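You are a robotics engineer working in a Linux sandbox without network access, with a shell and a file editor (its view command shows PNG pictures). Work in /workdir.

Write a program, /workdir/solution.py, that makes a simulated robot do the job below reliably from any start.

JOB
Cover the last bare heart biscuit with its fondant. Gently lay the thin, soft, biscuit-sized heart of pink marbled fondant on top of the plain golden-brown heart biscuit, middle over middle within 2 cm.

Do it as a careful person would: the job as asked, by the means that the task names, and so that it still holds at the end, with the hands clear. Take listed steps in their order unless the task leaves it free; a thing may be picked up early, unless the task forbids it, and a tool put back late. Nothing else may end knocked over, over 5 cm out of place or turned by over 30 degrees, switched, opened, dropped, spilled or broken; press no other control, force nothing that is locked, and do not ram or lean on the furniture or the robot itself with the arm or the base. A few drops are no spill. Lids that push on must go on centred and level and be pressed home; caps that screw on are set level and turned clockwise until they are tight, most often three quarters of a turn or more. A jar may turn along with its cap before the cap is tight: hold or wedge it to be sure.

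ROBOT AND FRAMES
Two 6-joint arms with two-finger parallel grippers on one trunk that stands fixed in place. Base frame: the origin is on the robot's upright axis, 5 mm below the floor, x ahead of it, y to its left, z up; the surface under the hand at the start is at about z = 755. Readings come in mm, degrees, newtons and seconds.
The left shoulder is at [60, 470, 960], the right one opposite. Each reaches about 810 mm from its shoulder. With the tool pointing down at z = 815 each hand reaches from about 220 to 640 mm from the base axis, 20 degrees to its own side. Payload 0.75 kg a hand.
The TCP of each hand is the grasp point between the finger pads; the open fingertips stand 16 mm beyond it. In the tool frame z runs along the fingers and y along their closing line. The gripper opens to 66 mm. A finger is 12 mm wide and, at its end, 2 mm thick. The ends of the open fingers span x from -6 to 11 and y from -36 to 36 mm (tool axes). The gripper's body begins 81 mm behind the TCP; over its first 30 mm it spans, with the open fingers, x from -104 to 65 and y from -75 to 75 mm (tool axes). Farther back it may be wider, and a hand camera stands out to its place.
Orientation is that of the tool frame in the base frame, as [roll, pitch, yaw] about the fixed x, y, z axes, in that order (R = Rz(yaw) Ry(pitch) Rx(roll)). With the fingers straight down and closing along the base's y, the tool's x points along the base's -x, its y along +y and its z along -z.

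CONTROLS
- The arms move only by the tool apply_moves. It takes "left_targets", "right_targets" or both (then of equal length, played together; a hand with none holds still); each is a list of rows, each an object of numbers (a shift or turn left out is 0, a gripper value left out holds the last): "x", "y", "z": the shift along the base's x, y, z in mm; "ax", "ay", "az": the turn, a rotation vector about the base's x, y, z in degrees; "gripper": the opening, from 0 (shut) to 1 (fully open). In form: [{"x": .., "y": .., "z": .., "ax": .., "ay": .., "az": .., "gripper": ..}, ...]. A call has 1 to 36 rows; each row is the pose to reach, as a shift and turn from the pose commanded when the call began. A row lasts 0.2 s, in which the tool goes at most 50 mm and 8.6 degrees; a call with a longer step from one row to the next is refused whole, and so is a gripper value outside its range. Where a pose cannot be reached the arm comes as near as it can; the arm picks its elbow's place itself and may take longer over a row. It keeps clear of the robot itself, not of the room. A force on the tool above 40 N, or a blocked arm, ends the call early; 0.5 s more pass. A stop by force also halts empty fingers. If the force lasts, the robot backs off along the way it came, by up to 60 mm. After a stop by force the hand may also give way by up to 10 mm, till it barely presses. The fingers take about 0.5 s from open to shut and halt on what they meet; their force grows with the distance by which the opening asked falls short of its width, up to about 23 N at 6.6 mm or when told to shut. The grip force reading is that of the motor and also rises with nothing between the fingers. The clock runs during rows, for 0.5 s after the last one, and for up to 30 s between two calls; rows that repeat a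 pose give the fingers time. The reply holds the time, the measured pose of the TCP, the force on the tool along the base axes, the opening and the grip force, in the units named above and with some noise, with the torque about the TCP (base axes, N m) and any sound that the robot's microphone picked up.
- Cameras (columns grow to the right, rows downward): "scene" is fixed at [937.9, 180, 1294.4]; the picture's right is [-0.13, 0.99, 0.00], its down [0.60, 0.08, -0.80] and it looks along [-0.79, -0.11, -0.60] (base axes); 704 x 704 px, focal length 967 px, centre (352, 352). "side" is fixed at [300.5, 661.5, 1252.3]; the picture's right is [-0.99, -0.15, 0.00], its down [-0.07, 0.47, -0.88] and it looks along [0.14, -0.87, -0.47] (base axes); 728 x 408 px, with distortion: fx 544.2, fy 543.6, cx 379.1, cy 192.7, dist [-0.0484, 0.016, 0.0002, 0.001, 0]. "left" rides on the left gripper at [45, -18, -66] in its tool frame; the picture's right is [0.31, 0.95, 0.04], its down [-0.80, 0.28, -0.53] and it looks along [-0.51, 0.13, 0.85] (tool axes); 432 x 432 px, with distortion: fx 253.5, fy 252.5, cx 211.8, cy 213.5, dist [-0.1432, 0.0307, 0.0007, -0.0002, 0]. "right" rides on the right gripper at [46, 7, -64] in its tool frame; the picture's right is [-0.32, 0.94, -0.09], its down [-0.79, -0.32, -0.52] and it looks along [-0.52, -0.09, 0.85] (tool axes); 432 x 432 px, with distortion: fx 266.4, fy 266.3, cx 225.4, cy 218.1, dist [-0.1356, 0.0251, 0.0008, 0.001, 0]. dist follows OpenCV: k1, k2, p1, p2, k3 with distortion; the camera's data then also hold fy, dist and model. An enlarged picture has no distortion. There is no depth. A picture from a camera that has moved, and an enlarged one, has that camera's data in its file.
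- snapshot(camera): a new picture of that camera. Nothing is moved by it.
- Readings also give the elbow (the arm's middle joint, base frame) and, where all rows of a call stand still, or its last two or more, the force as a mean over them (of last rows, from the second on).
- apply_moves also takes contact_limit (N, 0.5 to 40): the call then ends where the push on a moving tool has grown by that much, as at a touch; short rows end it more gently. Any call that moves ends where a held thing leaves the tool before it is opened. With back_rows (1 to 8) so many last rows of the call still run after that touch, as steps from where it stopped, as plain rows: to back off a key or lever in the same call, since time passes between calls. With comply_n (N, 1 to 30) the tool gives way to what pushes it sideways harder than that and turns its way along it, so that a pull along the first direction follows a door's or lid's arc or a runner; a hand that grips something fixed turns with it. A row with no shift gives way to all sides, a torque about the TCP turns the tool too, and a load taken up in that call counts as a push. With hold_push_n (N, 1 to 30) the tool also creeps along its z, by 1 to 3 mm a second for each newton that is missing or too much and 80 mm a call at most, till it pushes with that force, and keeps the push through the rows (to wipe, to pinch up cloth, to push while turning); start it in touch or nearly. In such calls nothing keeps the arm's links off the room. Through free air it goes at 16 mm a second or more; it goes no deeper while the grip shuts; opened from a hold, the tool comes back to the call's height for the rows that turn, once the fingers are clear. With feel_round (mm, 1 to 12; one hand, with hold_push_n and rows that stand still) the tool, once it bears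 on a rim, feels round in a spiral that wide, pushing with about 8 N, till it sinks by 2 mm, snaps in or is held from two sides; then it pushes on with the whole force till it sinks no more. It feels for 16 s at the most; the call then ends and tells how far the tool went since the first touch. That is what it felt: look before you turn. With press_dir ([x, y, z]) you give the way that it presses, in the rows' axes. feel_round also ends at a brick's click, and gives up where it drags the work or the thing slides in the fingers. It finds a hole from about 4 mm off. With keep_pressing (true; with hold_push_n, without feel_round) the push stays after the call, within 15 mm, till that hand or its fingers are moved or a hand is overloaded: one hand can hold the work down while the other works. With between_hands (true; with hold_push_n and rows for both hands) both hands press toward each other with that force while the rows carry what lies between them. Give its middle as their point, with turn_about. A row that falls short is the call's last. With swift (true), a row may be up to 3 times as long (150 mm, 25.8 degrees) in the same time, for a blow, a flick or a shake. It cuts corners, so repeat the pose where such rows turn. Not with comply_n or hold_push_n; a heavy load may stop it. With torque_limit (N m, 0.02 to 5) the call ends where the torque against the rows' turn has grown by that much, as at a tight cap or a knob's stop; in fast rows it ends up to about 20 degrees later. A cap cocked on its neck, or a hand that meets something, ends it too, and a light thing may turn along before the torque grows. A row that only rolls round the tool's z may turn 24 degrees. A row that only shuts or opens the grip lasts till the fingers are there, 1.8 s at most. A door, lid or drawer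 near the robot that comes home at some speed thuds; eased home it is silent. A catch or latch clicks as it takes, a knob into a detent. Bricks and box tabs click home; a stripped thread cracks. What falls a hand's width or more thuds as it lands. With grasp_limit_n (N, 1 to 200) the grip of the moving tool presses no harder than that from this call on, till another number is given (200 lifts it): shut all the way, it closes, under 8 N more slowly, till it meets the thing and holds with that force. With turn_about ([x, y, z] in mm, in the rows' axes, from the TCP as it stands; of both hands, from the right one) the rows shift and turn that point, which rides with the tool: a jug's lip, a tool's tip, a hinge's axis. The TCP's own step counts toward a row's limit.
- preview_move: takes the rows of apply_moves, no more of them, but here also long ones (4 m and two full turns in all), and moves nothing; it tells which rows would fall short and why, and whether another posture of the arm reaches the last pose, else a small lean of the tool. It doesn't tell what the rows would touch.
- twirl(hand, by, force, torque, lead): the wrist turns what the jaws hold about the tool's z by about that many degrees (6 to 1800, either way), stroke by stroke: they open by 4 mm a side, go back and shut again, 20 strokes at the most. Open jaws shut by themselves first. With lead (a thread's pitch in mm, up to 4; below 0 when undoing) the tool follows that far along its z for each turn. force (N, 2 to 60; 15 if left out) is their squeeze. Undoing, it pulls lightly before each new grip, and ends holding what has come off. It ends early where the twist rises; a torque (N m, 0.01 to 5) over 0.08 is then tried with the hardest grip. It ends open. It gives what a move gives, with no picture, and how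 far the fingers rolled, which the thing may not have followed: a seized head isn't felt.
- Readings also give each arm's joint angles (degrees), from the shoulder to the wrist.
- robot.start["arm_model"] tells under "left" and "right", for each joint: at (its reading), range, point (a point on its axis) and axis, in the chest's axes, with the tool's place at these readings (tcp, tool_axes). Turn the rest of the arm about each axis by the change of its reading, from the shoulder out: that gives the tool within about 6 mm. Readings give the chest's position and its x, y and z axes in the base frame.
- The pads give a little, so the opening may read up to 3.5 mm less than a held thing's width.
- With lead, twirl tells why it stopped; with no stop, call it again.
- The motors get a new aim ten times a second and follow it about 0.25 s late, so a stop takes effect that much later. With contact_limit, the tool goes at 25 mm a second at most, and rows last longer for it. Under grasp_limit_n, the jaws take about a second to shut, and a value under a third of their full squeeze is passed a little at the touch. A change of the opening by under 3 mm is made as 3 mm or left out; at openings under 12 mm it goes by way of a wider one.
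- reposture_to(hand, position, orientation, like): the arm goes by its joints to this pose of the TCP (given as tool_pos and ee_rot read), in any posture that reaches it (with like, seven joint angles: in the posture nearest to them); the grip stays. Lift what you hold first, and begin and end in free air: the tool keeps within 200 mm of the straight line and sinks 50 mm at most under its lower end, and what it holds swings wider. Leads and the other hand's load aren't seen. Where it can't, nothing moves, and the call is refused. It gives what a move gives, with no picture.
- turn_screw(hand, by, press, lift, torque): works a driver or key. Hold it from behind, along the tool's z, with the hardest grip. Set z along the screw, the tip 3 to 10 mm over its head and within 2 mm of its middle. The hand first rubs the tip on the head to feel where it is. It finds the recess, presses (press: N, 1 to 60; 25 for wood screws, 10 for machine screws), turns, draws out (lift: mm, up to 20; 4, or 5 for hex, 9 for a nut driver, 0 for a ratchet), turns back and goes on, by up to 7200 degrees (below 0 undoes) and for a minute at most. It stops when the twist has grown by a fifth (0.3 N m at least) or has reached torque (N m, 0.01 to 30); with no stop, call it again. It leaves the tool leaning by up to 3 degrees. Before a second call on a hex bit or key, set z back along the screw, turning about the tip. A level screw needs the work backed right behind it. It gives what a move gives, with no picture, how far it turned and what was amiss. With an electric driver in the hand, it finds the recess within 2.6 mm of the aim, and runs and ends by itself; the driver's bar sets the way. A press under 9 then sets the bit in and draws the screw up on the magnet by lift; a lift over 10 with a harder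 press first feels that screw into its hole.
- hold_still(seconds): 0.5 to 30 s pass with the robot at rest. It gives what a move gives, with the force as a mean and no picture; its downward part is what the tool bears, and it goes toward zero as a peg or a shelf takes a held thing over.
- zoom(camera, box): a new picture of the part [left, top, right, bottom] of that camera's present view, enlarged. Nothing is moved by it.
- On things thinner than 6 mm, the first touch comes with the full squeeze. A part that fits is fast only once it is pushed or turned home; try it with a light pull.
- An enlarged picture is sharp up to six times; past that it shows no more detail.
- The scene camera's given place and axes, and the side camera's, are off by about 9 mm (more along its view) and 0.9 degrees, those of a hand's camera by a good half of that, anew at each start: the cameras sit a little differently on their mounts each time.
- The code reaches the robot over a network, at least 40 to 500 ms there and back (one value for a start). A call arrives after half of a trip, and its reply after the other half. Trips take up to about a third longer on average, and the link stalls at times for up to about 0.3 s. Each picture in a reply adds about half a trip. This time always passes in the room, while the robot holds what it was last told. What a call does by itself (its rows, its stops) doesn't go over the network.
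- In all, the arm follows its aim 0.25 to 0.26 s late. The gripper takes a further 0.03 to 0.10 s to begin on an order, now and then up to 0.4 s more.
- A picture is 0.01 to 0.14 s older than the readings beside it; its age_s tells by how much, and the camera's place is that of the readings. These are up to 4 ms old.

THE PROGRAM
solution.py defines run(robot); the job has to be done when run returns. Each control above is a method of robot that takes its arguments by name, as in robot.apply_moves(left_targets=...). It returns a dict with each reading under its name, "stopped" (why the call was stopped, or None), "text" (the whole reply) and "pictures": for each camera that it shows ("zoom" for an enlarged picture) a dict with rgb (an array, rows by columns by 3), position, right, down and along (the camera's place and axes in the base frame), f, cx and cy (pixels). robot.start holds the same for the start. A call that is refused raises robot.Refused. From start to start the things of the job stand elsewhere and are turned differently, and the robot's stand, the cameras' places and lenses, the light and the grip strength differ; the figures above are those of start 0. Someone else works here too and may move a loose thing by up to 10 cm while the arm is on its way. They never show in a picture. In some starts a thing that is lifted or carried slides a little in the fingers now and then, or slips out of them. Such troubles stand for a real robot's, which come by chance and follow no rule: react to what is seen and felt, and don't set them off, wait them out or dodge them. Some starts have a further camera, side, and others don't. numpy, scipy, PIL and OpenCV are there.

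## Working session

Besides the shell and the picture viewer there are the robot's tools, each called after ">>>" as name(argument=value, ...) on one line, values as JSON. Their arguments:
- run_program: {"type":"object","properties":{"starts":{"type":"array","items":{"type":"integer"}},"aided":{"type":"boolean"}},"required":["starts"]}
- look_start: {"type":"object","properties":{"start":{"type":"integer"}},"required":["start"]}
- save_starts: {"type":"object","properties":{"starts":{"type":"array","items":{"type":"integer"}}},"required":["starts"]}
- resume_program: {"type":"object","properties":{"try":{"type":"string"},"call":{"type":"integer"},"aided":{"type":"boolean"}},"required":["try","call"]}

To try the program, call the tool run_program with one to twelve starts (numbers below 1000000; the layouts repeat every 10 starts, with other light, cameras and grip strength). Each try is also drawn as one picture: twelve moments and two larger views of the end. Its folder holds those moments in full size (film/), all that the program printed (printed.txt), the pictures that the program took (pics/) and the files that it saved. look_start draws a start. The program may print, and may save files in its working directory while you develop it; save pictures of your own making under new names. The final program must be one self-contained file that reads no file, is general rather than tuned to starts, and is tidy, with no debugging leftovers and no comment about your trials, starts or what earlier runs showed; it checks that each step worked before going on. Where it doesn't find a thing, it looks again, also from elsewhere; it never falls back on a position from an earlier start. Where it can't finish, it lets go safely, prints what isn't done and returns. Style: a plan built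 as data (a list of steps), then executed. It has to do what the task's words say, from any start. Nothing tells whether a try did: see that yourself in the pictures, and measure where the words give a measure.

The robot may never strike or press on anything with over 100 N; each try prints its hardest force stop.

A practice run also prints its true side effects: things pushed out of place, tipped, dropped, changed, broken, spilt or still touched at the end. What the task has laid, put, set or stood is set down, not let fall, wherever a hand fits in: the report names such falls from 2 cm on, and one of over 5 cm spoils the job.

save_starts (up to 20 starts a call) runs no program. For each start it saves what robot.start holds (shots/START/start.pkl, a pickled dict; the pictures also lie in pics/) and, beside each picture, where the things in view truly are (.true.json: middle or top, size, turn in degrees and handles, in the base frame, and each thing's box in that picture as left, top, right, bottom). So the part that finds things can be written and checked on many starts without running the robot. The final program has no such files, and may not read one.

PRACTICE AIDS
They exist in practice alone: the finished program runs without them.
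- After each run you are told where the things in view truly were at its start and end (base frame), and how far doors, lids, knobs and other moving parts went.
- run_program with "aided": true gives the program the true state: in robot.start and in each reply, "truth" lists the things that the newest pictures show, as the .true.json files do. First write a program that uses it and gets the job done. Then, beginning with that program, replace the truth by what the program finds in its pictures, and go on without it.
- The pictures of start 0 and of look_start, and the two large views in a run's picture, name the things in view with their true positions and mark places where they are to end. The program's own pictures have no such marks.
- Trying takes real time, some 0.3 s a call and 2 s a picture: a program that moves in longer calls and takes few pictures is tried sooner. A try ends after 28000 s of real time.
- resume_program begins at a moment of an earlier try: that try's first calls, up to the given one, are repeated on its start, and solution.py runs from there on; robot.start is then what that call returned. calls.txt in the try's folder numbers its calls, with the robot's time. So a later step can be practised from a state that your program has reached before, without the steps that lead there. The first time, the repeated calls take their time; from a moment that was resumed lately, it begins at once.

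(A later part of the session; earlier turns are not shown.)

View /workdir/dev/m.png

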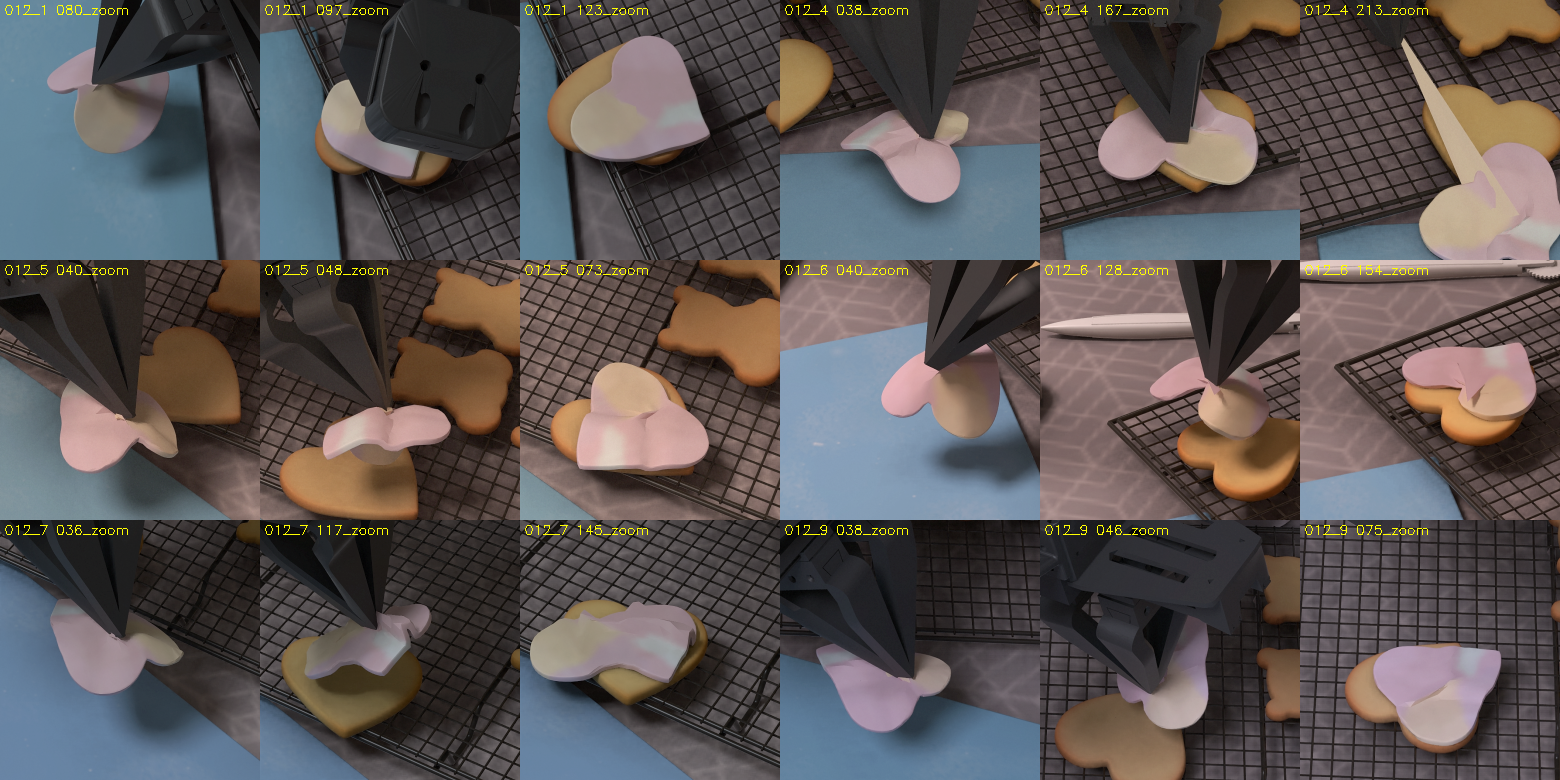

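```bash
cd /workdir && cat dev/p1_vision.py
```

```text
"""Lay the fondant heart on the bare heart biscuit, outline over outline."""
import itertools
from dataclasses import dataclass

import cv2
import numpy as np
from scipy import ndimage
from scipy.optimize import least_squares, minimize
from scipy.spatial import ConvexHull
from scipy.spatial.transform import Rotation

UP = np.array([0.0, 0.0, 1.0])
TABLE_Z = 752.0
TIP = np.array([7.0, 0.0, 16.0])


def turn(axis, degrees):
    return Rotation.from_rotvec(np.multiply(axis, degrees), degrees=True).as_matrix()


def rotvec(matrix):
    return Rotation.from_matrix(matrix).as_rotvec(degrees=True)


def wrap(degrees):
    return (degrees + 180.0) % 360.0 - 180.0


def bearing(vector):
    return np.degrees(np.arctan2(vector[..., 1], vector[..., 0]))


def disc(radius):
    size = 2 * max(1, int(round(radius))) + 1
    return cv2.getStructuringElement(cv2.MORPH_ELLIPSE, (size, size))


def grown(mask, radius):
    return cv2.dilate(mask.astype(np.uint8), disc(radius)) > 0


def opened(mask, radius):
    return cv2.morphologyEx(mask.astype(np.uint8), cv2.MORPH_OPEN, disc(radius)) > 0


@dataclass(frozen=True)
class Shape:
    """A flat heart: its radii about its middle, every 10 degrees from its point."""
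    name: str
    radii: tuple
    thickness: float
    rough_top: float

    def outside(self, x, y):
        """Signed distance of points from the outline."""
        radii = np.array(self.radii + self.radii[:1])
        place = np.degrees(np.arctan2(y, x)) % 360.0 / 10.0
        radius = np.interp(place, np.arange(37), radii)
        slope = np.interp(place, np.arange(36) + 0.5, np.abs(np.diff(radii))) / np.radians(10.0)
        return (np.hypot(x, y) - radius) * radius / np.hypot(radius, slope)


FONDANT = Shape("fondant", (
    35.2, 31.9, 27.2, 25.6, 24.7, 24.3, 24.7, 25.6, 27.3, 29.6, 31.9, 33.3, 33.4, 32.4, 30.0, 26.6, 22.4, 18.1,
    15.6, 19.8, 24.2, 27.5, 30.5, 32.9, 34.0, 33.8, 32.2, 29.8, 27.5, 25.7, 24.5, 23.8, 23.8, 24.8, 27.1, 30.3,
), 2.5, TABLE_Z + 9.0)
BISCUIT = Shape("biscuit", (
    34.9, 31.4, 29.0, 27.5, 27.0, 26.9, 27.3, 28.3, 29.6, 31.4, 32.8, 34.0, 34.2, 33.5, 32.0, 29.8, 26.9, 22.2,
    18.2, 21.4, 25.9, 29.6, 32.5, 34.6, 35.3, 34.9, 33.8, 31.8, 29.5, 27.7, 26.5, 26.1, 26.5, 27.5, 29.2, 31.6,
), 4.0, TABLE_Z + 23.0)


@dataclass
class Heart:
    """A heart as seen: middle of its top, bearing of its point, its normal, and how well it fits."""
    middle: np.ndarray
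    yaw: float
    normal: np.ndarray
    seen: float
    agree: float
    top: "TopView"
    patch: np.ndarray


class View:
    """A picture with its camera. slack is how far off it may see height (mm) and level (degrees)."""

    def __init__(self, picture, slack=(6.0, 0.7, 0.7)):
        self.slack = slack
        self.rgb = picture["rgb"]
        self.position = np.array(picture["position"], float)
        self.axes = np.array([picture[key] for key in ("right", "down", "along")], float)
        self.focal = np.array([picture["f"], picture.get("fy", picture["f"])])
        self.centre = np.array([picture["cx"], picture["cy"]])
        self.dist = np.zeros(5) if picture.get("dist") is None else np.array(picture["dist"])
        self.screens = []
        self.neutral = 0.0

    def slopes(self, points):
        local = (np.asarray(points) - self.position) @ self.axes.T
        return local[..., :2] / np.maximum(local[..., 2:], 1.0)

    def project(self, points):
        x, y = np.moveaxis(np.clip(self.slopes(points), -1.6, 1.6), -1, 0)
        k1, k2, p1, p2, k3 = self.dist
        r2 = x * x + y * y
        gain = 1 + r2 * (k1 + r2 * (k2 + r2 * k3))
        bent = [x * gain + 2 * p1 * x * y + p2 * (r2 + 2 * x * x),
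                y * gain + 2 * p2 * x * y + p1 * (r2 + 2 * y * y)]
        return np.stack(bent, -1) * self.focal + self.centre

    def sees(self, points):
        """Which points are in the picture and not behind one of its screens."""
        pixels, slopes = self.project(points), self.slopes(points)
        seen = ((pixels >= 1) & (pixels <= np.array(self.rgb.shape[1::-1]) - 2)).all(-1)
        for corners in self.screens:
            sides = ConvexHull(self.slopes(corners)).equations
            seen &= (slopes @ sides[:, :2].T + sides[:, 2]).max(-1) > 0.015
        return seen


class TopView:
    """A picture redrawn on a level plane, as warmth (log red over blue) and log brightness."""

    def __init__(self, view, middle, half, cell):
        self.view, self.cell = view, cell
        steps = np.arange(-half, half, cell)
        self.points = np.stack(np.meshgrid(steps, steps, 0.0), -1)[:, :, 0] + middle
        pixels = view.project(self.points).astype(np.float32)
        self.visible = view.sees(self.points)
        smooth = cv2.GaussianBlur(view.rgb.astype(np.float32), (0, 0), 0.8)
        logs = np.log(cv2.remap(smooth, pixels, None, cv2.INTER_LINEAR) + 6.0)
        self.warmth = logs[..., 0] - logs[..., 2] - view.neutral
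        self.light = logs.mean(-1)
        self.blue = opened(self.visible & (self.warmth < -0.27), 0.8 / cell)
        warm = opened(self.visible & (self.warmth > 0.33), 1.5 / cell)
        least = max(0.33, 0.7 * np.percentile(self.warmth[warm], 75)) if warm.any() else 0.33
        self.golden = opened(self.visible & (self.warmth > least), 1.0 / cell)

    def backdrop(self):
        """What is surely neither heart: the blue board and the rack's mesh."""
        wires = ndimage.black_tophat(self.light, size=int(3.0 / self.cell) + 1) > 0.15
        mesh = ~opened(~(wires & self.visible), 6.0 / self.cell)
        return self.blue | opened(mesh & self.visible & ~self.golden, 4.0 / self.cell)

    def on_board(self):
        """What lies within the blue board's outline."""
        board = np.zeros(self.blue.shape, np.uint8)
        labels, _ = ndimage.label(self.blue)
        broad = np.unique(labels[opened(self.blue, 7 / self.cell)])
        if len(broad):
            cells = cv2.findNonZero(np.isin(labels, broad).astype(np.uint8))
            cv2.fillConvexPoly(board, cv2.convexHull(cells), 1)
        return board > 0

    def pale_patches(self):
        """Compact patches of about a biscuit's size that stand out light from what is round them, best first."""
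        plain = self.visible & ~self.blue & ~self.golden
        if not plain.any():
            return []
        levels = np.arange(np.median(self.light[plain]), self.light[plain].max(), 0.08)
        rated = []
        for mask in [plain & self.on_board()] + [plain & (self.light > level) for level in levels]:
            labels, _ = ndimage.label(opened(mask, 2.0 / self.cell))
            areas = np.bincount(labels.ravel()) * self.cell ** 2
            areas[np.r_[0, labels[0], labels[-1], labels[:, 0], labels[:, -1]]] = 0
            for index in np.flatnonzero((areas > 800) & (areas < 4200)):
                patch = ndimage.binary_fill_holes(mask & grown(labels == index, 2.0 / self.cell))
                spread = np.linalg.eigvalsh(np.cov(self.points[patch][:, :2].T)) ** 0.5
                ring = grown(patch, 3.0 / self.cell) & ~grown(patch, 2.0 / self.cell)
                inside = ndimage.maximum_filter(self.light * patch, size=int(10.0 / self.cell))
                apart = self.visible & (~plain | (self.light < inside - 0.3))
                rating = apart[ring].mean() + 0.5 * (~self.visible)[ring].mean()
                if spread[0] > 7.0 and spread[1] < 24.0 and rating > 0.7:
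                    rated.append((rating + 0.4 * min(areas[index] / 2400.0, 1.0), patch))
        patches = []
        for _, patch in sorted(rated, key=lambda item: -item[0]):
            if not any((patch & better).any() for better in patches):
                patches.append(patch)
        return patches

    def golden_patches(self):
        """The biscuits, those that touch parted from each other."""
        mask = ndimage.binary_fill_holes(self.golden)
        cores, count = ndimage.label(ndimage.distance_transform_edt(mask) * self.cell > 11.0)
        away, nearest = ndimage.distance_transform_edt(cores == 0, return_indices=True)
        owner = cores[tuple(nearest)] * (mask & (away * self.cell < 24.0))
        return [owner == index for index in range(1, count + 1)]

    def rim(self, patch):
        """Points on the patch's edge, leaving out where it goes out of sight."""
        edge = patch & ~ndimage.binary_erosion(patch, border_value=1) & ~grown(~self.visible, 2.0 / self.cell)
        return self.points[edge][::max(1, edge.sum() // 150)]


def fit_heart(shape, top, patch, rim):
    """The pose of a heart whose silhouette has these rim points."""
    eye, slack, middle = top.view.position, top.view.slack, top.points[patch].mean(0)
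    rays = rim - eye

    def faces(pose):
        frame = turn([pose[4], pose[5], 0.0], 1.0) @ turn(UP, pose[3])
        origin, local = (eye - pose[:3]) @ frame, rays @ frame
        return [(origin + local * ((z - origin[2]) / local[:, 2:])).T[:2] for z in (0.0, -shape.thickness)]

    def misses(pose):
        return np.minimum(*(shape.outside(*face) for face in faces(pose)))

    def residuals(pose, scale):
        miss = misses(pose)
        prior = np.array([pose[2] - middle[2], pose[4], pose[5]]) / slack
        return np.r_[miss / np.sqrt(1 + (miss / scale) ** 2) / np.sqrt(len(miss)), 0.1 * prior]

    starts = sorted((np.r_[middle, yaw, 0.0, 0.0] for yaw in range(0, 360, 20)),
                    key=lambda pose: np.std(misses(pose)))
    rough = min((least_squares(residuals, pose, args=(4.0,), max_nfev=15) for pose in starts[:6]),
                key=lambda fit: fit.cost)
    pose = least_squares(residuals, rough.x, args=(1.0,), max_nfev=30).x
    close = np.abs(misses(pose)) < 1.2
    sectors = np.unique(bearing(faces(pose)[0].T[close]) // 10)
    return Heart(pose[:3], wrap(pose[3]), turn([pose[4], pose[5], 0.0], 1.0) @ UP,
                 len(sectors) / 36.0, close.mean(), top, patch)


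def fit_patches(top, shape, patches):
    """The hearts that fit these patches, the best fit first."""
    outlines = [(patch, top.rim(patch)) for patch in patches if patch.sum() * top.cell ** 2 < 6000]
    hearts = [fit_heart(shape, top, patch, rim) for patch, rim in outlines if len(rim) > 40]
    return sorted(hearts, key=lambda heart: -heart.seen * heart.agree)


def find_biscuit(top):
    """The bare heart biscuit, or None."""
    hearts = fit_patches(top, BISCUIT, top.golden_patches())
    return next((heart for heart in hearts if heart.seen > 0.55 and heart.agree > 0.72), None)


def find_fondant(top, handled):
    """The fondant, or None. Once it has been handled, it need not have its shape."""
    hearts = fit_patches(top, FONDANT, top.pale_patches())
    return next((heart for heart in hearts if handled or (heart.seen > 0.55 and heart.agree > 0.65)), None)


def finger_corners(side, width, back):
    """The corners of a finger's section (tool frame), so far back from its end."""
    front, rear, thick = 8.3 + 0.215 * back, -1.5 - 0.143 * back, 2.2 + 0.405 * back
    inner, outer, z = side * width / 2, side * (width / 2 + thick), TIP[2] - back
    return np.array([[front, outer, z], [front, inner, z], [rear, inner, z], [rear, outer, z]])


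def camera_error(view, tcp, rotation, width):
    """How far a hand's camera sits from its given place (tool frame), from where it sees the open fingers."""
    points, ways = [], []
    for side in (-1, 1):
        end, root = finger_corners(side, width, 0.0), finger_corners(side, width, 20.0)
        for first, last, count in ((root[0], end[0], 14), (end[1], end[2], 8), (end[2], root[2], 14)):
            points += [first + (last - first) * (i + 0.5) / count for i in range(count)]
            ways += [side * (last - first)] * count
    points, ways = np.array(points) @ rotation.T + tcp, np.array(ways) @ rotation.T
    along = view.project(points + 0.01 * ways) - view.project(points)
    outward = along[:, ::-1] * [-1, 1] / np.linalg.norm(along, axis=1, keepdims=True)
    light = np.log(cv2.GaussianBlur(view.rgb.mean(2), (0, 0), 1.2) + 10.0)

    def contrast(shifts, gap):
        pixels = view.project(points - shifts[:, None])
        beside, within = (ndimage.map_coordinates(light.T, np.moveaxis(pixels + way * outward, -1, 0),
                                                  order=1, mode="nearest") for way in (gap, -gap))
        return np.tanh(2.0 * (beside - within)).mean(1)

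    shifts = np.mgrid[-13:14, -13:14, -26:27:2].reshape(3, -1).T @ view.axes
    rough = shifts[contrast(shifts, 3.0).argmax()]
    fit = minimize(lambda shift: -contrast(shift[None], 2.0)[0], rough, method="Nelder-Mead",
                   options={"initial_simplex": rough + np.eye(4, 3), "xatol": 0.05, "fatol": 1e-3})
    return fit.x @ rotation, -fit.fun


def find_stand(view):
    """Where the phone stand's pole rises from its dark foot, or None."""
    cell = 4.0
    top = TopView(view, [560, 0, TABLE_Z + 10], 440, cell)
    if top.visible.mean() < 0.1:
        return None
    solid = ndimage.grey_closing(top.light, size=3)
    dark = top.visible & (solid < np.median(solid[top.visible]) - 0.45)

    def count(mask, radius):
        return cv2.filter2D(mask.astype(np.float32), -1, disc(radius / cell), borderType=cv2.BORDER_CONSTANT)

    foot = count(dark, 60) / (count(top.visible, 60) + 100)
    around = (count(dark, 115) - count(dark, 85) + 50) / (count(top.visible, 115) - count(top.visible, 85) + 100)
    score = (foot - around) * (top.points[..., 0] > 280)
    best = np.unravel_index(score.argmax(), score.shape)
    return top.points[best] if score[best] > 0.55 else None


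def swing_of(pinched, yaw, pivot):
    """By how many degrees a fondant that pointed along yaw has turned in being gathered toward pivot."""
    rim = pinched.top.rim(pinched.patch) - pivot

    def misfit(swing):
        x, y, _ = (rim @ turn(UP, yaw + swing)).T
        return np.std(FONDANT.outside(x, y)) + 0.012 * abs(swing)

    return min(range(-66, 67, 3), key=misfit)


def track_biscuit(view, biscuit):
    """The shift that best fits a partly hidden biscuit, and the shares of it that show golden and missing."""
    top = TopView(view, biscuit.middle, 75, 0.75)
    x, y, _ = np.moveaxis((top.points - biscuit.middle) @ turn(UP, biscuit.yaw), -1, 0)
    outline = (BISCUIT.outside(x, y) < 0).astype(np.float32)
    outline /= outline.sum()
    golden, missing = (cv2.filter2D(mask.astype(np.float32), -1, outline) for mask in (top.golden, top.backdrop()))
    score = np.where(np.hypot(x, y) < 25, golden - missing - 0.003 * np.hypot(x, y), -np.inf)
    best = np.unravel_index(score.argmax(), score.shape)
    return top.points[best] - biscuit.middle, golden[best], missing[best]
```

```bash
cd /workdir && cat dev/p2_arm.py
```

```text
FULL_OPENING = 66.0
SHOULDER, ELBOW, WRIST, ROLL = 1, 2, 4, 5


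class Failed(Exception):
    """A step didn't work."""


def leaning(azimuth, lean):
    """The tool pointing down and leaning out along azimuth, its closing line level."""
    return turn(UP, azimuth) @ turn([0, -1, 0], lean) @ np.diag([-1.0, 1.0, -1.0])


def twist(rotation):
    """The part of a rotation that is about the z axis, in degrees."""
    _, _, z, w = Rotation.from_matrix(rotation).as_quat()
    return wrap(2 * np.degrees(np.arctan2(z, w)))


def eased(count):
    """Parts of a way, one a row, that start and end slowly."""
    return 0.5 - 0.5 * np.cos(np.pi * np.arange(1, count + 1) / count)


class Arm:
    """One arm. Moves are planned for the fingertips, and take up the slack of the soft joints."""

    def __init__(self, robot, hand):
        self.robot, self.hand = robot, hand
        model = robot.start["arm_model"][hand]
        used = [i for i, (low, high) in enumerate(model["range"]) if high > low]
        chest, axes = np.array(robot.start["chest position"]), np.array(robot.start["chest axes"])
        self.home = np.array(model["at"])[used]
        self.limits = np.array(model["range"])[used]
        self.pivots = np.array(model["point"])[used] @ axes + chest
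        self.axes = np.array(model["axis"])[used] @ axes
        self.home_tcp = np.array(model["tcp"]) @ axes + chest
        self.home_rotation = Rotation.from_matrix((np.array(model["tool_axes"]) @ axes).T).as_matrix()
        if self.axes[ROLL] @ self.home_rotation[:, 2] < 0:
            self.axes[ROLL], self.home[ROLL] = -self.axes[ROLL], -self.home[ROLL]
        self.slack = np.array([0.3, 2.5, 0.9, 0.3, 0.6, 0.3])
        self.joints = self.home.copy()
        self.read(robot.start)
        self.aim, self.drive = self.joints.copy(), np.zeros(6)
        self.camera_shift, self.neutral = np.zeros(3), 0.0

    def read(self, reply):
        self.tcp = np.array(reply[self.hand + "_tool_pos"])
        self.rotation = Rotation.from_euler("xyz", reply[self.hand + "_ee_rot"], degrees=True).as_matrix()
        self.tip = self.tcp + self.rotation @ TIP
        self.width = reply[self.hand + "_width"]
        self.force = np.array(reply.get(self.hand + "_mean force", reply[self.hand + "_force"]))
        self.joints = self.inverse(self.tcp, self.rotation, self.joints)

    def forward(self, joints):
        """The TCP, the tool's rotation and the Jacobian at these joint angles."""
        rotation, shift, pivots, axes = np.eye(3), np.zeros(3), [], []
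        for pivot, axis, change in zip(self.pivots, self.axes, joints - self.home):
            pivots.append(rotation @ pivot + shift)
            axes.append(rotation @ axis)
            rotation = rotation @ turn(axis, change)
            shift = pivots[-1] - rotation @ pivot
        tcp = rotation @ self.home_tcp + shift
        return tcp, rotation @ self.home_rotation, np.hstack([np.cross(axes, tcp - pivots), axes]).T

    def inverse(self, tcp, rotation, joints):
        weights = np.array([1.0, 1.0, 1.0, 200.0, 200.0, 200.0])
        for _ in range(60):
            at, facing, jacobian = self.forward(joints)
            miss = weights * np.r_[tcp - at, np.radians(rotvec(rotation @ facing.T))]
            if np.linalg.norm(miss) < 0.02:
                break
            jacobian *= weights[:, None]
            step = np.degrees(np.linalg.solve(jacobian.T @ jacobian + 9.0 * np.eye(6), jacobian.T @ miss))
            joints = joints + step / max(1.0, np.abs(step).max() / 10.0)
        return joints

    def wrist_for(self, tip, rotation):
        length = np.linalg.norm(self.home_tcp - self.pivots[WRIST])
        return tip - rotation @ (TIP + [0.0, 0.0, length])

    def reaches(self, tip, rotation):
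        """Whether the pose leaves the elbow bent and the shoulder some way from its end."""
        shoulder, elbow, wrist = self.pivots[[SHOULDER, ELBOW, WRIST]]
        upper, fore = np.linalg.norm(elbow - shoulder), np.linalg.norm(wrist - elbow)

        def upper_arm_angle(to):
            span = np.linalg.norm(to)
            return np.degrees(np.arccos(to[2] / span) - np.arccos((upper ** 2 + span ** 2 - fore ** 2) / (2 * upper * span)))

        wanted = self.wrist_for(tip, rotation) - shoulder
        if np.linalg.norm(wanted) > 0.94 * (upper + fore):
            return False
        angle = self.home[SHOULDER] + upper_arm_angle(wanted) - upper_arm_angle(wrist - shoulder)
        return angle < self.limits[SHOULDER, 1] - 4.5

    def play(self, aims, opening=None, **options):
        """Command these joint angles, one a row. Returns why that was stopped, or None."""
        for first in range(0, len(aims), 36):
            tcp, rotation, _ = self.forward(self.aim)
            rows = []
            for self.aim in aims[first:first + 36]:
                at, facing, _ = self.forward(self.aim)
                change = np.r_[at - tcp, rotvec(facing @ rotation.T)]
                rows.append(dict(zip(("x", "y", "z", "ax", "ay", "az"), change.round(3).tolist())))
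                if opening is not None:
                    rows[-1]["gripper"] = opening / FULL_OPENING
            reply = self.robot.apply_moves(**{self.hand + "_targets": rows}, **options)
            self.joints = self.aim.copy()
            self.read(reply)
            if reply["stopped"]:
                self.aim, self.drive = self.joints.copy(), np.zeros(6)
                return reply["stopped"]
        return None

    def move(self, tip, rotation=None, pace=20.0, opening=None, rest=1):
        """Take the fingertips straight to tip, by about pace mm a row; a large roll is made first.

        The joints' friction alone can read as a force that stops a move, so it is taken up again, slower.
        """
        rotation = self.rotation if rotation is None else rotation
        roll = wrap(self.joints[ROLL] + twist(self.rotation.T @ rotation)) - self.joints[ROLL]
        if abs(roll) > 75:
            self.roll(roll)
        for slowing in (1.0, 0.6, 0.4):
            stopped = self.play(self.path(tip, rotation, pace * slowing, rest), opening)
            if not stopped:
                return
            log('STOP', stopped[:60], self.tip - tip)
        raise Failed(f"a move was stopped: {stopped}")

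    def path(self, tip, rotation, pace, rest):
        """The joint angles to command for a straight move, each joint led by its slack."""
        swing = rotvec(rotation @ self.rotation.T)
        count = int(np.ceil(max(np.linalg.norm(tip - self.tip) / pace, np.linalg.norm(swing) / 4.5, 1)))
        before, was_driven = self.joints, self.drive
        lag, joints, aims = self.aim - before, before, [self.aim]
        for part in eased(count):
            facing = turn(swing, part) @ self.rotation
            ahead = self.inverse(self.tip + part * (tip - self.tip) - facing @ TIP, facing, joints)
            moving = np.abs(ahead - joints) > 0.06
            self.drive = np.where(moving, np.sign(ahead - joints), self.drive)
            joints = np.where(moving, ahead, joints)
            aim = ahead + lag + self.slack * (self.drive - was_driven) / 2
            (at, facing, _), (last_at, last_facing, _) = self.forward(aim), self.forward(aims[-1])
            pieces = int(max(np.linalg.norm(at - last_at) / 45, np.linalg.norm(rotvec(facing @ last_facing.T)) / 8)) + 1
            aims += list(np.linspace(aims[-1], aim, pieces + 1)[1:])
        return aims[1:] + aims[-1:] * rest

    def roll(self, degrees):
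        """Turn the last joint alone."""
        parts = eased(int(abs(degrees) / 4.5) + 1)
        self.play([self.aim + part * degrees * np.eye(6)[ROLL] for part in parts])

    def grip(self, opening, **options):
        self.play([self.aim] * 3, opening, **options)

    def look(self):
        """A new picture of the hand's camera, with the fingers screened off."""
        view = View(self.robot.snapshot(camera=self.hand)["pictures"][self.hand], slack=(8.0, 3.0, 3.0))
        view.position += self.rotation @ self.camera_shift
        view.neutral = self.neutral
        for side in (-1, 1):
            corners = np.vstack([finger_corners(side, self.width, back) for back in (0.0, 68.0)])
            view.screens.append(corners @ self.rotation.T + self.tcp)
        return view


def neutral_of(view):
    top = TopView(view, [480, 50, TABLE_Z], 250, 3)
    return np.median(top.warmth[top.visible & (top.light > np.median(top.light[top.visible]) - 0.4)])
```

```bash
cd /workdir && cat dev/p3_job.py; cat dev/dbg2.py
```

```text
PINCH = 18.0
RELEASE = 13.0
GRIP_FORCE = 4.0
CARRY_HEIGHT = 36.0
BISCUIT_OVER_FONDANT = 14.5
MOST_TILT = 90.0
POLE_TO_ARM, POLE_TO_HAND = 90.0, 180.0


def log(*a):
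    pass


def flat(vector):
    return vector * [1.0, 1.0, 0.0]


def apart(one, other):
    return np.linalg.norm(flat(one - other))


def ring(middle, radius):
    return np.array([middle + radius * turn(UP, angle)[:, 0] for angle in range(0, 360, 15)])


def first(things):
    return next((thing for thing in things if thing), None)


def nearest_on(start, end, point):
    """The point of a straight way that is nearest to an upright line through point."""
    way = flat(end - start)
    return start + (end - start) * np.clip((point - start) @ way / max(way @ way, 1.0), 0.0, 1.0)


class Job:
    """What is known of the scene, and the steps that work on it."""

    def __init__(self, robot):
        self.robot = robot
        self.arms = [Arm(robot, hand) for hand in ("left", "right")]
        self.fixed = [camera for camera in ("scene", "side") if camera in robot.start["pictures"]]
        self.neutral = {camera: neutral_of(View(picture)) for camera, picture in robot.start["pictures"].items()}
        self.arm = self.fondant = self.biscuit = self.pole = self.hold = self.board_level = None

    def fixed_views(self):
        for camera in self.fixed:
            view = View(self.robot.snapshot(camera=camera)["pictures"][camera])
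            view.neutral = self.neutral[camera]
            yield view

    def posture(self, arm, tip, least_lean=0):
        """The most upright rotation in which the arm reaches tip clear of the stand's pole, or None."""
        shoulder = arm.pivots[SHOULDER]
        for lean in range(least_lean, 58, 2):
            for aside in sorted(range(-70, 71, 10), key=abs):
                rotation = leaning(bearing(tip - shoulder) + aside, lean)
                if not (arm.reaches(tip, rotation) and arm.reaches(tip + 50 * UP, rotation)):
                    continue
                if self.pole is None:
                    return rotation
                link = nearest_on(shoulder, arm.wrist_for(tip, rotation), self.pole)
                if apart(link, self.pole) > POLE_TO_ARM and apart(tip - 110 * rotation[:, 2], self.pole) > 135:
                    return rotation
        return None

    def travel(self, arm, tip, rotation=None, opening=None):
        """A long move that gives the stand's pole a wide berth."""
        if self.pole is not None:
            for end in (arm.tip, tip):
                near = nearest_on(arm.tip, end, self.pole)
                gap = apart(near, self.pole)
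                if gap < POLE_TO_HAND - 15 and apart(near, tip) > 20:
                    arm.move(near + flat(near - self.pole) * (POLE_TO_HAND / gap - 1))
        arm.move(tip, rotation, opening=opening)

    def park(self, arm):
        place = np.array([220.0, np.copysign(250.0, arm.pivots[SHOULDER, 1]), 990.0])
        if np.linalg.norm(arm.tip - place) > 60:
            self.rise(arm)
            self.travel(arm, place, leaning(0, 0))

    def rise(self, arm):
        """Take the hand well up from the work."""
        if arm.tip[2] < TABLE_Z + 120:
            arm.move(arm.tip + 25 * UP, pace=6)
            above = flat(arm.tip) + (TABLE_Z + 150) * UP
            arm.move(above, self.posture(arm, above))

    def descend(self, place, rotation, doubt, firmness):
        """Lower the fingertips, at last in small steps, until they bear lightly on what lies at place.

        A touch shows as the tips trailing their command while the upward force grows; firmness is the
        sum of the two (mm and N) at which to stop, and doubt how far off the height of place may be.
        """
        arm, level, step = self.arm, place[2], 1.2
        arm.move(place + (doubt + 15) * UP, rotation, pace=4)
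        arm.move(place + (doubt + 4) * UP, rotation, pace=3, rest=2)
        free, trail = arm.force[2], 0.0
        while arm.tip[2] > level - doubt - 15:
            before = arm.tip[2]
            arm.move(arm.tip - step * UP, rest=2)
            trail = max(0.0, trail + step - (before - arm.tip[2]) - 0.1)
            load = trail + arm.force[2] - free
            near = arm.tip[2] < level + doubt
            log('   t %.1f trail %.1f F %.1f load %.1f' % (arm.tip[2] - level, trail, arm.force[2], load))
            if load > (firmness if near else firmness + 7):
                return
            if trail < 0.3:
                free = arm.force[2]
        raise Failed("the fingertips met nothing")

    def holds(self, view):
        """Whether something other than board, rack or biscuit shows right under the fingertips."""
        below = self.arm.tip - 8 * UP
        top = TopView(view, below, 30, 0.5)
        spot = top.visible & (np.linalg.norm(top.points - below, axis=-1) < 13)
        share = (top.backdrop() | top.golden)[spot].mean()
        log('holds', share)
        return share < 0.7

    def release(self):
        """Open the fingers, the lower one staying where it is, and lift them off the fondant."""
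        arm = self.arm
        closing = arm.rotation[:, 1]
        arm.move(arm.tip + closing * np.clip(4 * closing[2], -1, 1) * RELEASE / 2, opening=RELEASE, rest=4)
        self.hold = None
        log('SPY open')
        arm.move(arm.tip + 20 * UP, pace=4)

    def put_back(self):
        """Set the fondant down where it was taken, if the hand holds it."""
        if self.hold is not None:
            place, rotation = self.hold.place, self.hold.rotation
            self.arm.move(flat(place) + self.carry_level() * UP, rotation, pace=7)
            self.descend(place, rotation, 6, 5)
            self.fondant.middle = self.arm.tip.copy()
            self.release()

    def carry_level(self):
        return self.board_level + BISCUIT_OVER_FONDANT + CARRY_HEIGHT

    def search(self, find, last, height):
        """Look for a heart round its last known place: from here, by the fixed cameras, then from other sides."""
        arm = self.arm
        inward = bearing(arm.pivots[SHOULDER] - last)
        for aside in (None, 0, 90, -90, 180):
            if aside is not None:
                tip = last + turn(UP, inward + aside) @ [85.0, 0.0, height]
                rotation = self.posture(arm, tip)
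                if rotation is None:
                    continue
                arm.move(tip, rotation, pace=10)
            for view in itertools.chain([arm.look()], self.fixed_views()):
                heart = find(TopView(view, last, 160, 1.0))
                log('search', aside, view.rgb.shape, heart and heart.middle)
                if heart:
                    heart.middle = heart.top.points[heart.patch].mean(0)
                    return heart
        return None

    def survey(self):
        views = list(self.fixed_views())
        for arm in self.arms:
            arm.neutral = self.neutral[arm.hand]
            arm.camera_shift, _ = camera_error(View(self.robot.start["pictures"][arm.hand]), arm.tcp, arm.rotation, arm.width)
        views.append(self.arms[1].look())
        poles = [pole for pole in map(find_stand, views) if pole is not None]
        self.pole = np.median(poles, axis=0) if poles else None
        for view in views:
            self.fondant = self.fondant or find_fondant(TopView(view, [540, 0, FONDANT.rough_top], 280, 1.0), False)
            self.biscuit = self.biscuit or find_biscuit(TopView(view, [540, 0, BISCUIT.rough_top], 280, 1.0))
        log('survey', self.pole, self.fondant and self.fondant.middle, self.biscuit and self.biscuit.middle)
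        if not (self.fondant and self.biscuit):
            raise Failed("the two hearts weren't both seen")
        for heart in (self.fondant, self.biscuit):
            heart.middle[2] = heart.top.points[0, 0, 2]

    def choose_hand(self):
        self.put_back()

        def uprightness(arm):
            rotations = [self.posture(arm, heart.middle) for heart in (self.fondant, self.biscuit)]
            log(arm.hand, [r if r is None else round(np.degrees(np.arccos(-r[2, 2]))) for r in rotations])
            return min(0.0 if rotation is None else -rotation[2, 2] for rotation in rotations)

        idle, self.arm = sorted(self.arms, key=uprightness)
        if not uprightness(self.arm):
            raise Failed("neither hand reaches both hearts")
        self.park(idle)

    def sight_fondant(self):
        arm, handled = self.arm, self.board_level is not None
        distances = [85, 42, 30]
        for _ in range(9):
            last = self.fondant
            rotation = self.posture(arm, last.middle, 10)
            if rotation is None:
                raise Failed("the fondant is out of this hand's reach")
            if len(distances) < 3 and not handled:
                rotation = turn(np.cross(UP, rotation[:, 1]), np.degrees(rotation[:, 1] @ last.normal)) @ rotation
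            self.travel(arm, last.middle - rotation @ [15, 0, distances.pop(0) + 10 * handled], rotation, PINCH)
            heart = find_fondant(TopView(arm.look(), last.middle, 85, 0.5), handled)
            if heart is None:
                distances = [85, 42, 30]
                heart = self.search(lambda top: find_fondant(top, handled), last.middle, 90)
                if heart is None:
                    raise Failed("the fondant wasn't found")
            elif len(distances) < 2 and apart(heart.middle, last.middle) > 12:
                distances = [42, 30]
            if handled:
                self.settle(heart)
            self.fondant = heart
            log('F', heart.middle, heart.yaw, heart.seen, heart.agree, heart.patch.sum() * heart.top.cell ** 2)
            if not distances:
                return
        raise Failed("the fondant doesn't stay in one place")

    def settle(self, heart):
        """Place a handled fondant by what it lies on, since its outline no longer tells its height."""
        top = heart.top
        around = grown(heart.patch, 4 / top.cell) & ~grown(heart.patch, 2 / top.cell) & top.visible
        on_board = top.on_board()[heart.patch].mean()
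        level = self.board_level + 11 * (1 - on_board) + 6 * min(1.0, 3 * top.golden[around].mean())
        heart.middle = middle_at(heart, level)

    def pinch(self):
        arm, heart, handled = self.arm, self.fondant, self.board_level is not None
        self.descend(heart.middle, arm.rotation, 8 if handled else 3, 8)
        if not handled:
            self.board_level = arm.tip[2]
        heart.middle = middle_at(heart, arm.tip[2]) if handled else heart.middle
        arm.grip(0.0, grasp_limit_n=GRIP_FORCE)
        arm.grip(0.0)
        pinched = find_fondant(TopView(arm.look(), arm.tip, 60, 0.5), True)
        swing = swing_of(pinched, heart.yaw, arm.tip) if pinched else 0.0
        self.hold = Hold(arm.tip, arm.rotation, heart.yaw + swing, turn(UP, swing) @ flat(heart.middle - arm.tip))
        log('pinched', swing, self.hold.offset, arm.width, 'lean', np.degrees(np.arccos(-arm.rotation[2, 2])), 'twist', wrap(heart.yaw - bearing(arm.rotation[:, 1])))

    def check_hold(self):
        """A picture from the hand, after making sure by it that the fondant still hangs there."""
        view = self.arm.look()
        if self.hold is None or not self.holds(view):
            self.hold = None
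            self.fondant.middle += flat(self.arm.tip - self.fondant.middle) / 2
            raise Failed("the fondant isn't in the fingers")
        self.fondant.middle += flat(self.arm.tip - self.fondant.middle)
        return view

    def lift(self):
        arm = self.arm
        start, rotation = flat(arm.tip), arm.rotation
        arm.move(arm.tip + 18 * UP, pace=3)
        arm.move(start + self.carry_level() * UP, rotation, pace=5)
        log('SPY lifted')

    def screened(self, view):
        """The view with the hanging fondant screened off too."""
        view.screens.append(np.vstack([ring(self.arm.tip, 30), ring(self.arm.tip - 18 * UP, 27)]))
        return view

    def viewpoint(self, view, place, tried):
        """A new pose at carrying height from which the hand's camera sees most of a biscuit at place."""
        arm, rated = self.arm, []
        for tip in ring(flat(place) + self.carry_level() * UP, 72):
            rotation = self.posture(arm, tip - 10 * UP)
            if rotation is not None and all(apart(tip, other) > 45 for other in tried):
                seen = view.sees((ring(place, 42) - tip) @ rotation @ arm.rotation.T + arm.tip).mean()
                rated.append((seen - 0.001 * apart(tip, arm.tip), tip, rotation))
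        if not rated:
            raise Failed("the biscuit wasn't found within this hand's reach")
        log('viewpoint', max(r[0] for r in rated))
        return max(rated, key=lambda item: item[0])[1:]

    def sight_biscuit(self):
        view, tried = self.screened(self.check_hold()), []
        for _ in range(8):
            last = flat(self.biscuit.middle) + (self.board_level + BISCUIT_OVER_FONDANT) * UP
            tip, rotation = self.viewpoint(view, last, tried)
            self.arm.move(tip, rotation, pace=7)
            tried.append(tip)
            view = self.screened(self.check_hold())
            heart = find_biscuit(TopView(view, last, 140, 0.6))
            log('B', heart and (heart.middle, heart.yaw, heart.seen, heart.agree, heart.middle - last), self.arm.tip - tip)
            if heart and apart(heart.middle, last) < 35:
                self.biscuit = heart
                return
            heart = heart or first(find_biscuit(TopView(other, last, 200, 1.0)) for other in self.fixed_views())
            if heart and apart(heart.middle, last) > 30:
                self.biscuit, tried = heart, []
        raise Failed("the biscuit wasn't found")

    def roll_to_match(self, upright):
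        """The roll from this rotation that best turns the held heart like the biscuit."""
        arm, hold = self.arm, self.hold
        wrist = arm.inverse(self.biscuit.middle - upright @ TIP, upright, arm.joints)[ROLL]
        body = np.array([[x, y, -97.0] for x in (-104, 65) for y in (-75, 75)])

        def cost(roll):
            rotation = upright @ turn(UP, roll)
            tilt = np.degrees(np.arccos(min(1.0, rotation[2] @ hold.rotation[2])))
            low = 15.0 - (body @ rotation[2]).min()
            return abs(wrap(hold.yaw + hold.turned(rotation) - self.biscuit.yaw)) + 30 * max(0, tilt - MOST_TILT, low)

        return min(np.arange(arm.limits[ROLL, 0] + 6, arm.limits[ROLL, 1] - 6) - wrist, key=cost)

    def line_up(self):
        arm, biscuit = self.arm, self.biscuit
        upright = self.posture(arm, biscuit.middle)
        if upright is None:
            raise Failed("the biscuit is out of this hand's reach")
        arm.move(biscuit.middle + CARRY_HEIGHT * UP, upright, pace=7)
        roll = self.roll_to_match(upright)
        arm.roll(roll)
        self.placing = upright @ turn(UP, roll)
        log('roll', roll, 'lean', np.degrees(np.arccos(-upright[2, 2])), 'left', wrap(self.hold.yaw + self.hold.turned(self.placing) - self.biscuit.yaw), arm.tip - biscuit.middle)
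        log('SPY rolled')

    def lay(self):
        arm, biscuit, rotation = self.arm, self.biscuit, self.placing
        ahead = biscuit.middle - 20 * rotation[:, 0]
        arm.move(ahead + rotation[:, 2] * (biscuit.middle[2] + 33 - ahead[2]) / rotation[2, 2], rotation, pace=5)
        shift, golden, missing = track_biscuit(self.check_hold(), biscuit)
        log('track', shift, golden, missing)
        if golden < 0.08 or missing > 0.08 or np.linalg.norm(shift) > 12:
            raise Failed("the biscuit isn't where it was")
        biscuit.middle = biscuit.middle + shift
        place = biscuit.middle + FONDANT.thickness * UP - turn(UP, self.hold.turned(rotation)) @ self.hold.offset
        arm.move(place + 28 * UP, rotation, pace=5)
        self.descend(place, rotation, 5, 5)
        log('SPY down', arm.tip - place)
        self.release()

    def inspect(self):
        arm, biscuit = self.arm, self.biscuit
        arm.move(biscuit.middle - arm.rotation @ [12, 0, 70], pace=8)
        view = arm.look()
        heart = find_fondant(TopView(view, biscuit.middle + FONDANT.thickness * UP, 85, 0.5), True)
        if heart is None:
            raise Failed("the fondant isn't seen on the biscuit")
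        heart.middle = middle_at(heart, biscuit.middle[2] + FONDANT.thickness)
        self.fondant = heart
        shift, _, missing = track_biscuit(view, biscuit)
        miss = apart(heart.middle, biscuit.middle + shift)
        log('RESULT miss', miss, heart.middle - biscuit.middle - shift, 'shift', shift, missing, 'yaw', wrap(heart.yaw - biscuit.yaw), 'agree', heart.agree, 'area', heart.patch.sum() * .25)
        if missing > 0.08 or miss > 12:
            raise Failed("the fondant isn't middle over middle on the biscuit")

    def withdraw(self):
        self.rise(self.arm)


@dataclass
class Hold:
    """Where and how the fondant was pinched, and its bearing and offset from the fingertips then."""
    place: np.ndarray
    rotation: np.ndarray
    yaw: float
    offset: np.ndarray

    def turned(self, rotation):
        """How far the fondant has turned about the upright once the tool has this rotation."""
        return twist(rotation @ self.rotation.T)


def middle_at(heart, level):
    """Where the middle of a heart's patch is if it lies at this height."""
    eye = heart.top.view.position
    ray = heart.top.points[heart.patch].mean(0) - eye
    return eye + ray * (level - eye[2]) / ray[2]


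@dataclass(frozen=True)
class Step:
    name: str
    action: object
    fall_back_to: str


PLAN = [
    Step("find the two hearts", Job.survey, "find the two hearts"),
    Step("choose a hand", Job.choose_hand, "find the two hearts"),
    Step("sight the fondant", Job.sight_fondant, "choose a hand"),
    Step("pinch the fondant", Job.pinch, "choose a hand"),
    Step("lift the fondant", Job.lift, "choose a hand"),
    Step("sight the biscuit", Job.sight_biscuit, "choose a hand"),
    Step("line the fondant up", Job.line_up, "sight the biscuit"),
    Step("lay the fondant", Job.lay, "sight the biscuit"),
    Step("inspect the result", Job.inspect, "choose a hand"),
    Step("take the hand away", Job.withdraw, "take the hand away"),
]


def run(robot):
    job, names = Job(robot), [step.name for step in PLAN]
    index = failures = 0
    while index < len(PLAN) and failures < 4:
        step = PLAN[index]
        try:
            step.action(job)
            index += 1
        except (Failed, robot.Refused) as trouble:
            print(f"{step.name}: {trouble}")
            index, failures = names.index(step.fall_back_to), failures + 1
    print("done" if index == len(PLAN) else "not done")


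import pickle,traceback
SPY=True
_run=run;_S={}
def _fmt(x):
    if isinstance(x,np.ndarray): return '['+' '.join('%.1f'%v for v in x.ravel())+']'
    if isinstance(x,(float,np.floating)): return '%.2f'%x if abs(x)<2 else '%.1f'%x
    if isinstance(x,(tuple,list)): return '('+' '.join(map(_fmt,x))+')'
    return str(x)
def _truth(r,name):
    for x in r.get('truth') or []:
        if x['name']==name: return x
def _zoom(cam,P,half=60):
    robot=_S['robot'];v=View(robot.start['pictures'][cam])
    u,w=v.project(P);h=half*v.focal[0]/np.linalg.norm(P-v.position)
    H,W=v.rgb.shape[:2];u=np.clip(u,h,W-h);w=np.clip(w,h,H-h)
    return robot.zoom(camera=cam,box=[int(u-h),int(w-h),int(u+h),int(w+h)])
def log(*a):
    s=' '.join(map(_fmt,a))
    if s.startswith('SPY') and SPY:
        r=_zoom('scene',_S['job'].arm.tip-10*UP);t=_truth(r,'fondant heart');b=_truth(r,'plain heart biscuit')
        s+=' TRUE '+_fmt(t and (t['centre'],t['top_z'],min(c[2] for c in t['corners'])))+_fmt(b and b['centre'])+' tip '+_fmt(_S['job'].arm.tip)
    open('log.txt','a').write(s+'\n')
_print=print
def print(*a):
    _print(*a);log('>>',*a)
_init=Job.__init__
def _i(self,robot): _init(self,robot);_S.update(job=self,robot=robot,views=[])
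Job.__init__=_i
_look=Arm.look
def _l(self):
    v=_look(self);_S['views'].append(dict(view=v.__dict__,tip=self.tip,R=self.rotation,tag=traceback.extract_stack()[-2].name,B=_S['job'].biscuit and (_S['job'].biscuit.middle,_S['job'].biscuit.yaw),F=_S['job'].fondant and _S['job'].fondant.middle.copy()));return v
Arm.look=_l
_play=Arm.play
def _p(self,aims,*a,**k):
    try:_play(self,aims,*a,**k)
    finally: open('moves.txt','a').write(' '.join(map(_fmt,[self.hand[0],[f.name for f in traceback.extract_stack()][-3],len(aims),self.tip,'F',self.force,np.linalg.norm(self.force),'q',self.joints[1:5],'lag',(self.aim-self.joints)[1:5],''.join('-0+'[int(d)+1] for d in self.drive),self.width]))+'\n')
Arm.play=_p
def run(robot):
    try: _run(robot)
    finally: pickle.dump(_S['views'],open('data.pkl','wb'))
    _zoom('scene',_S['job'].biscuit.middle,60)
```

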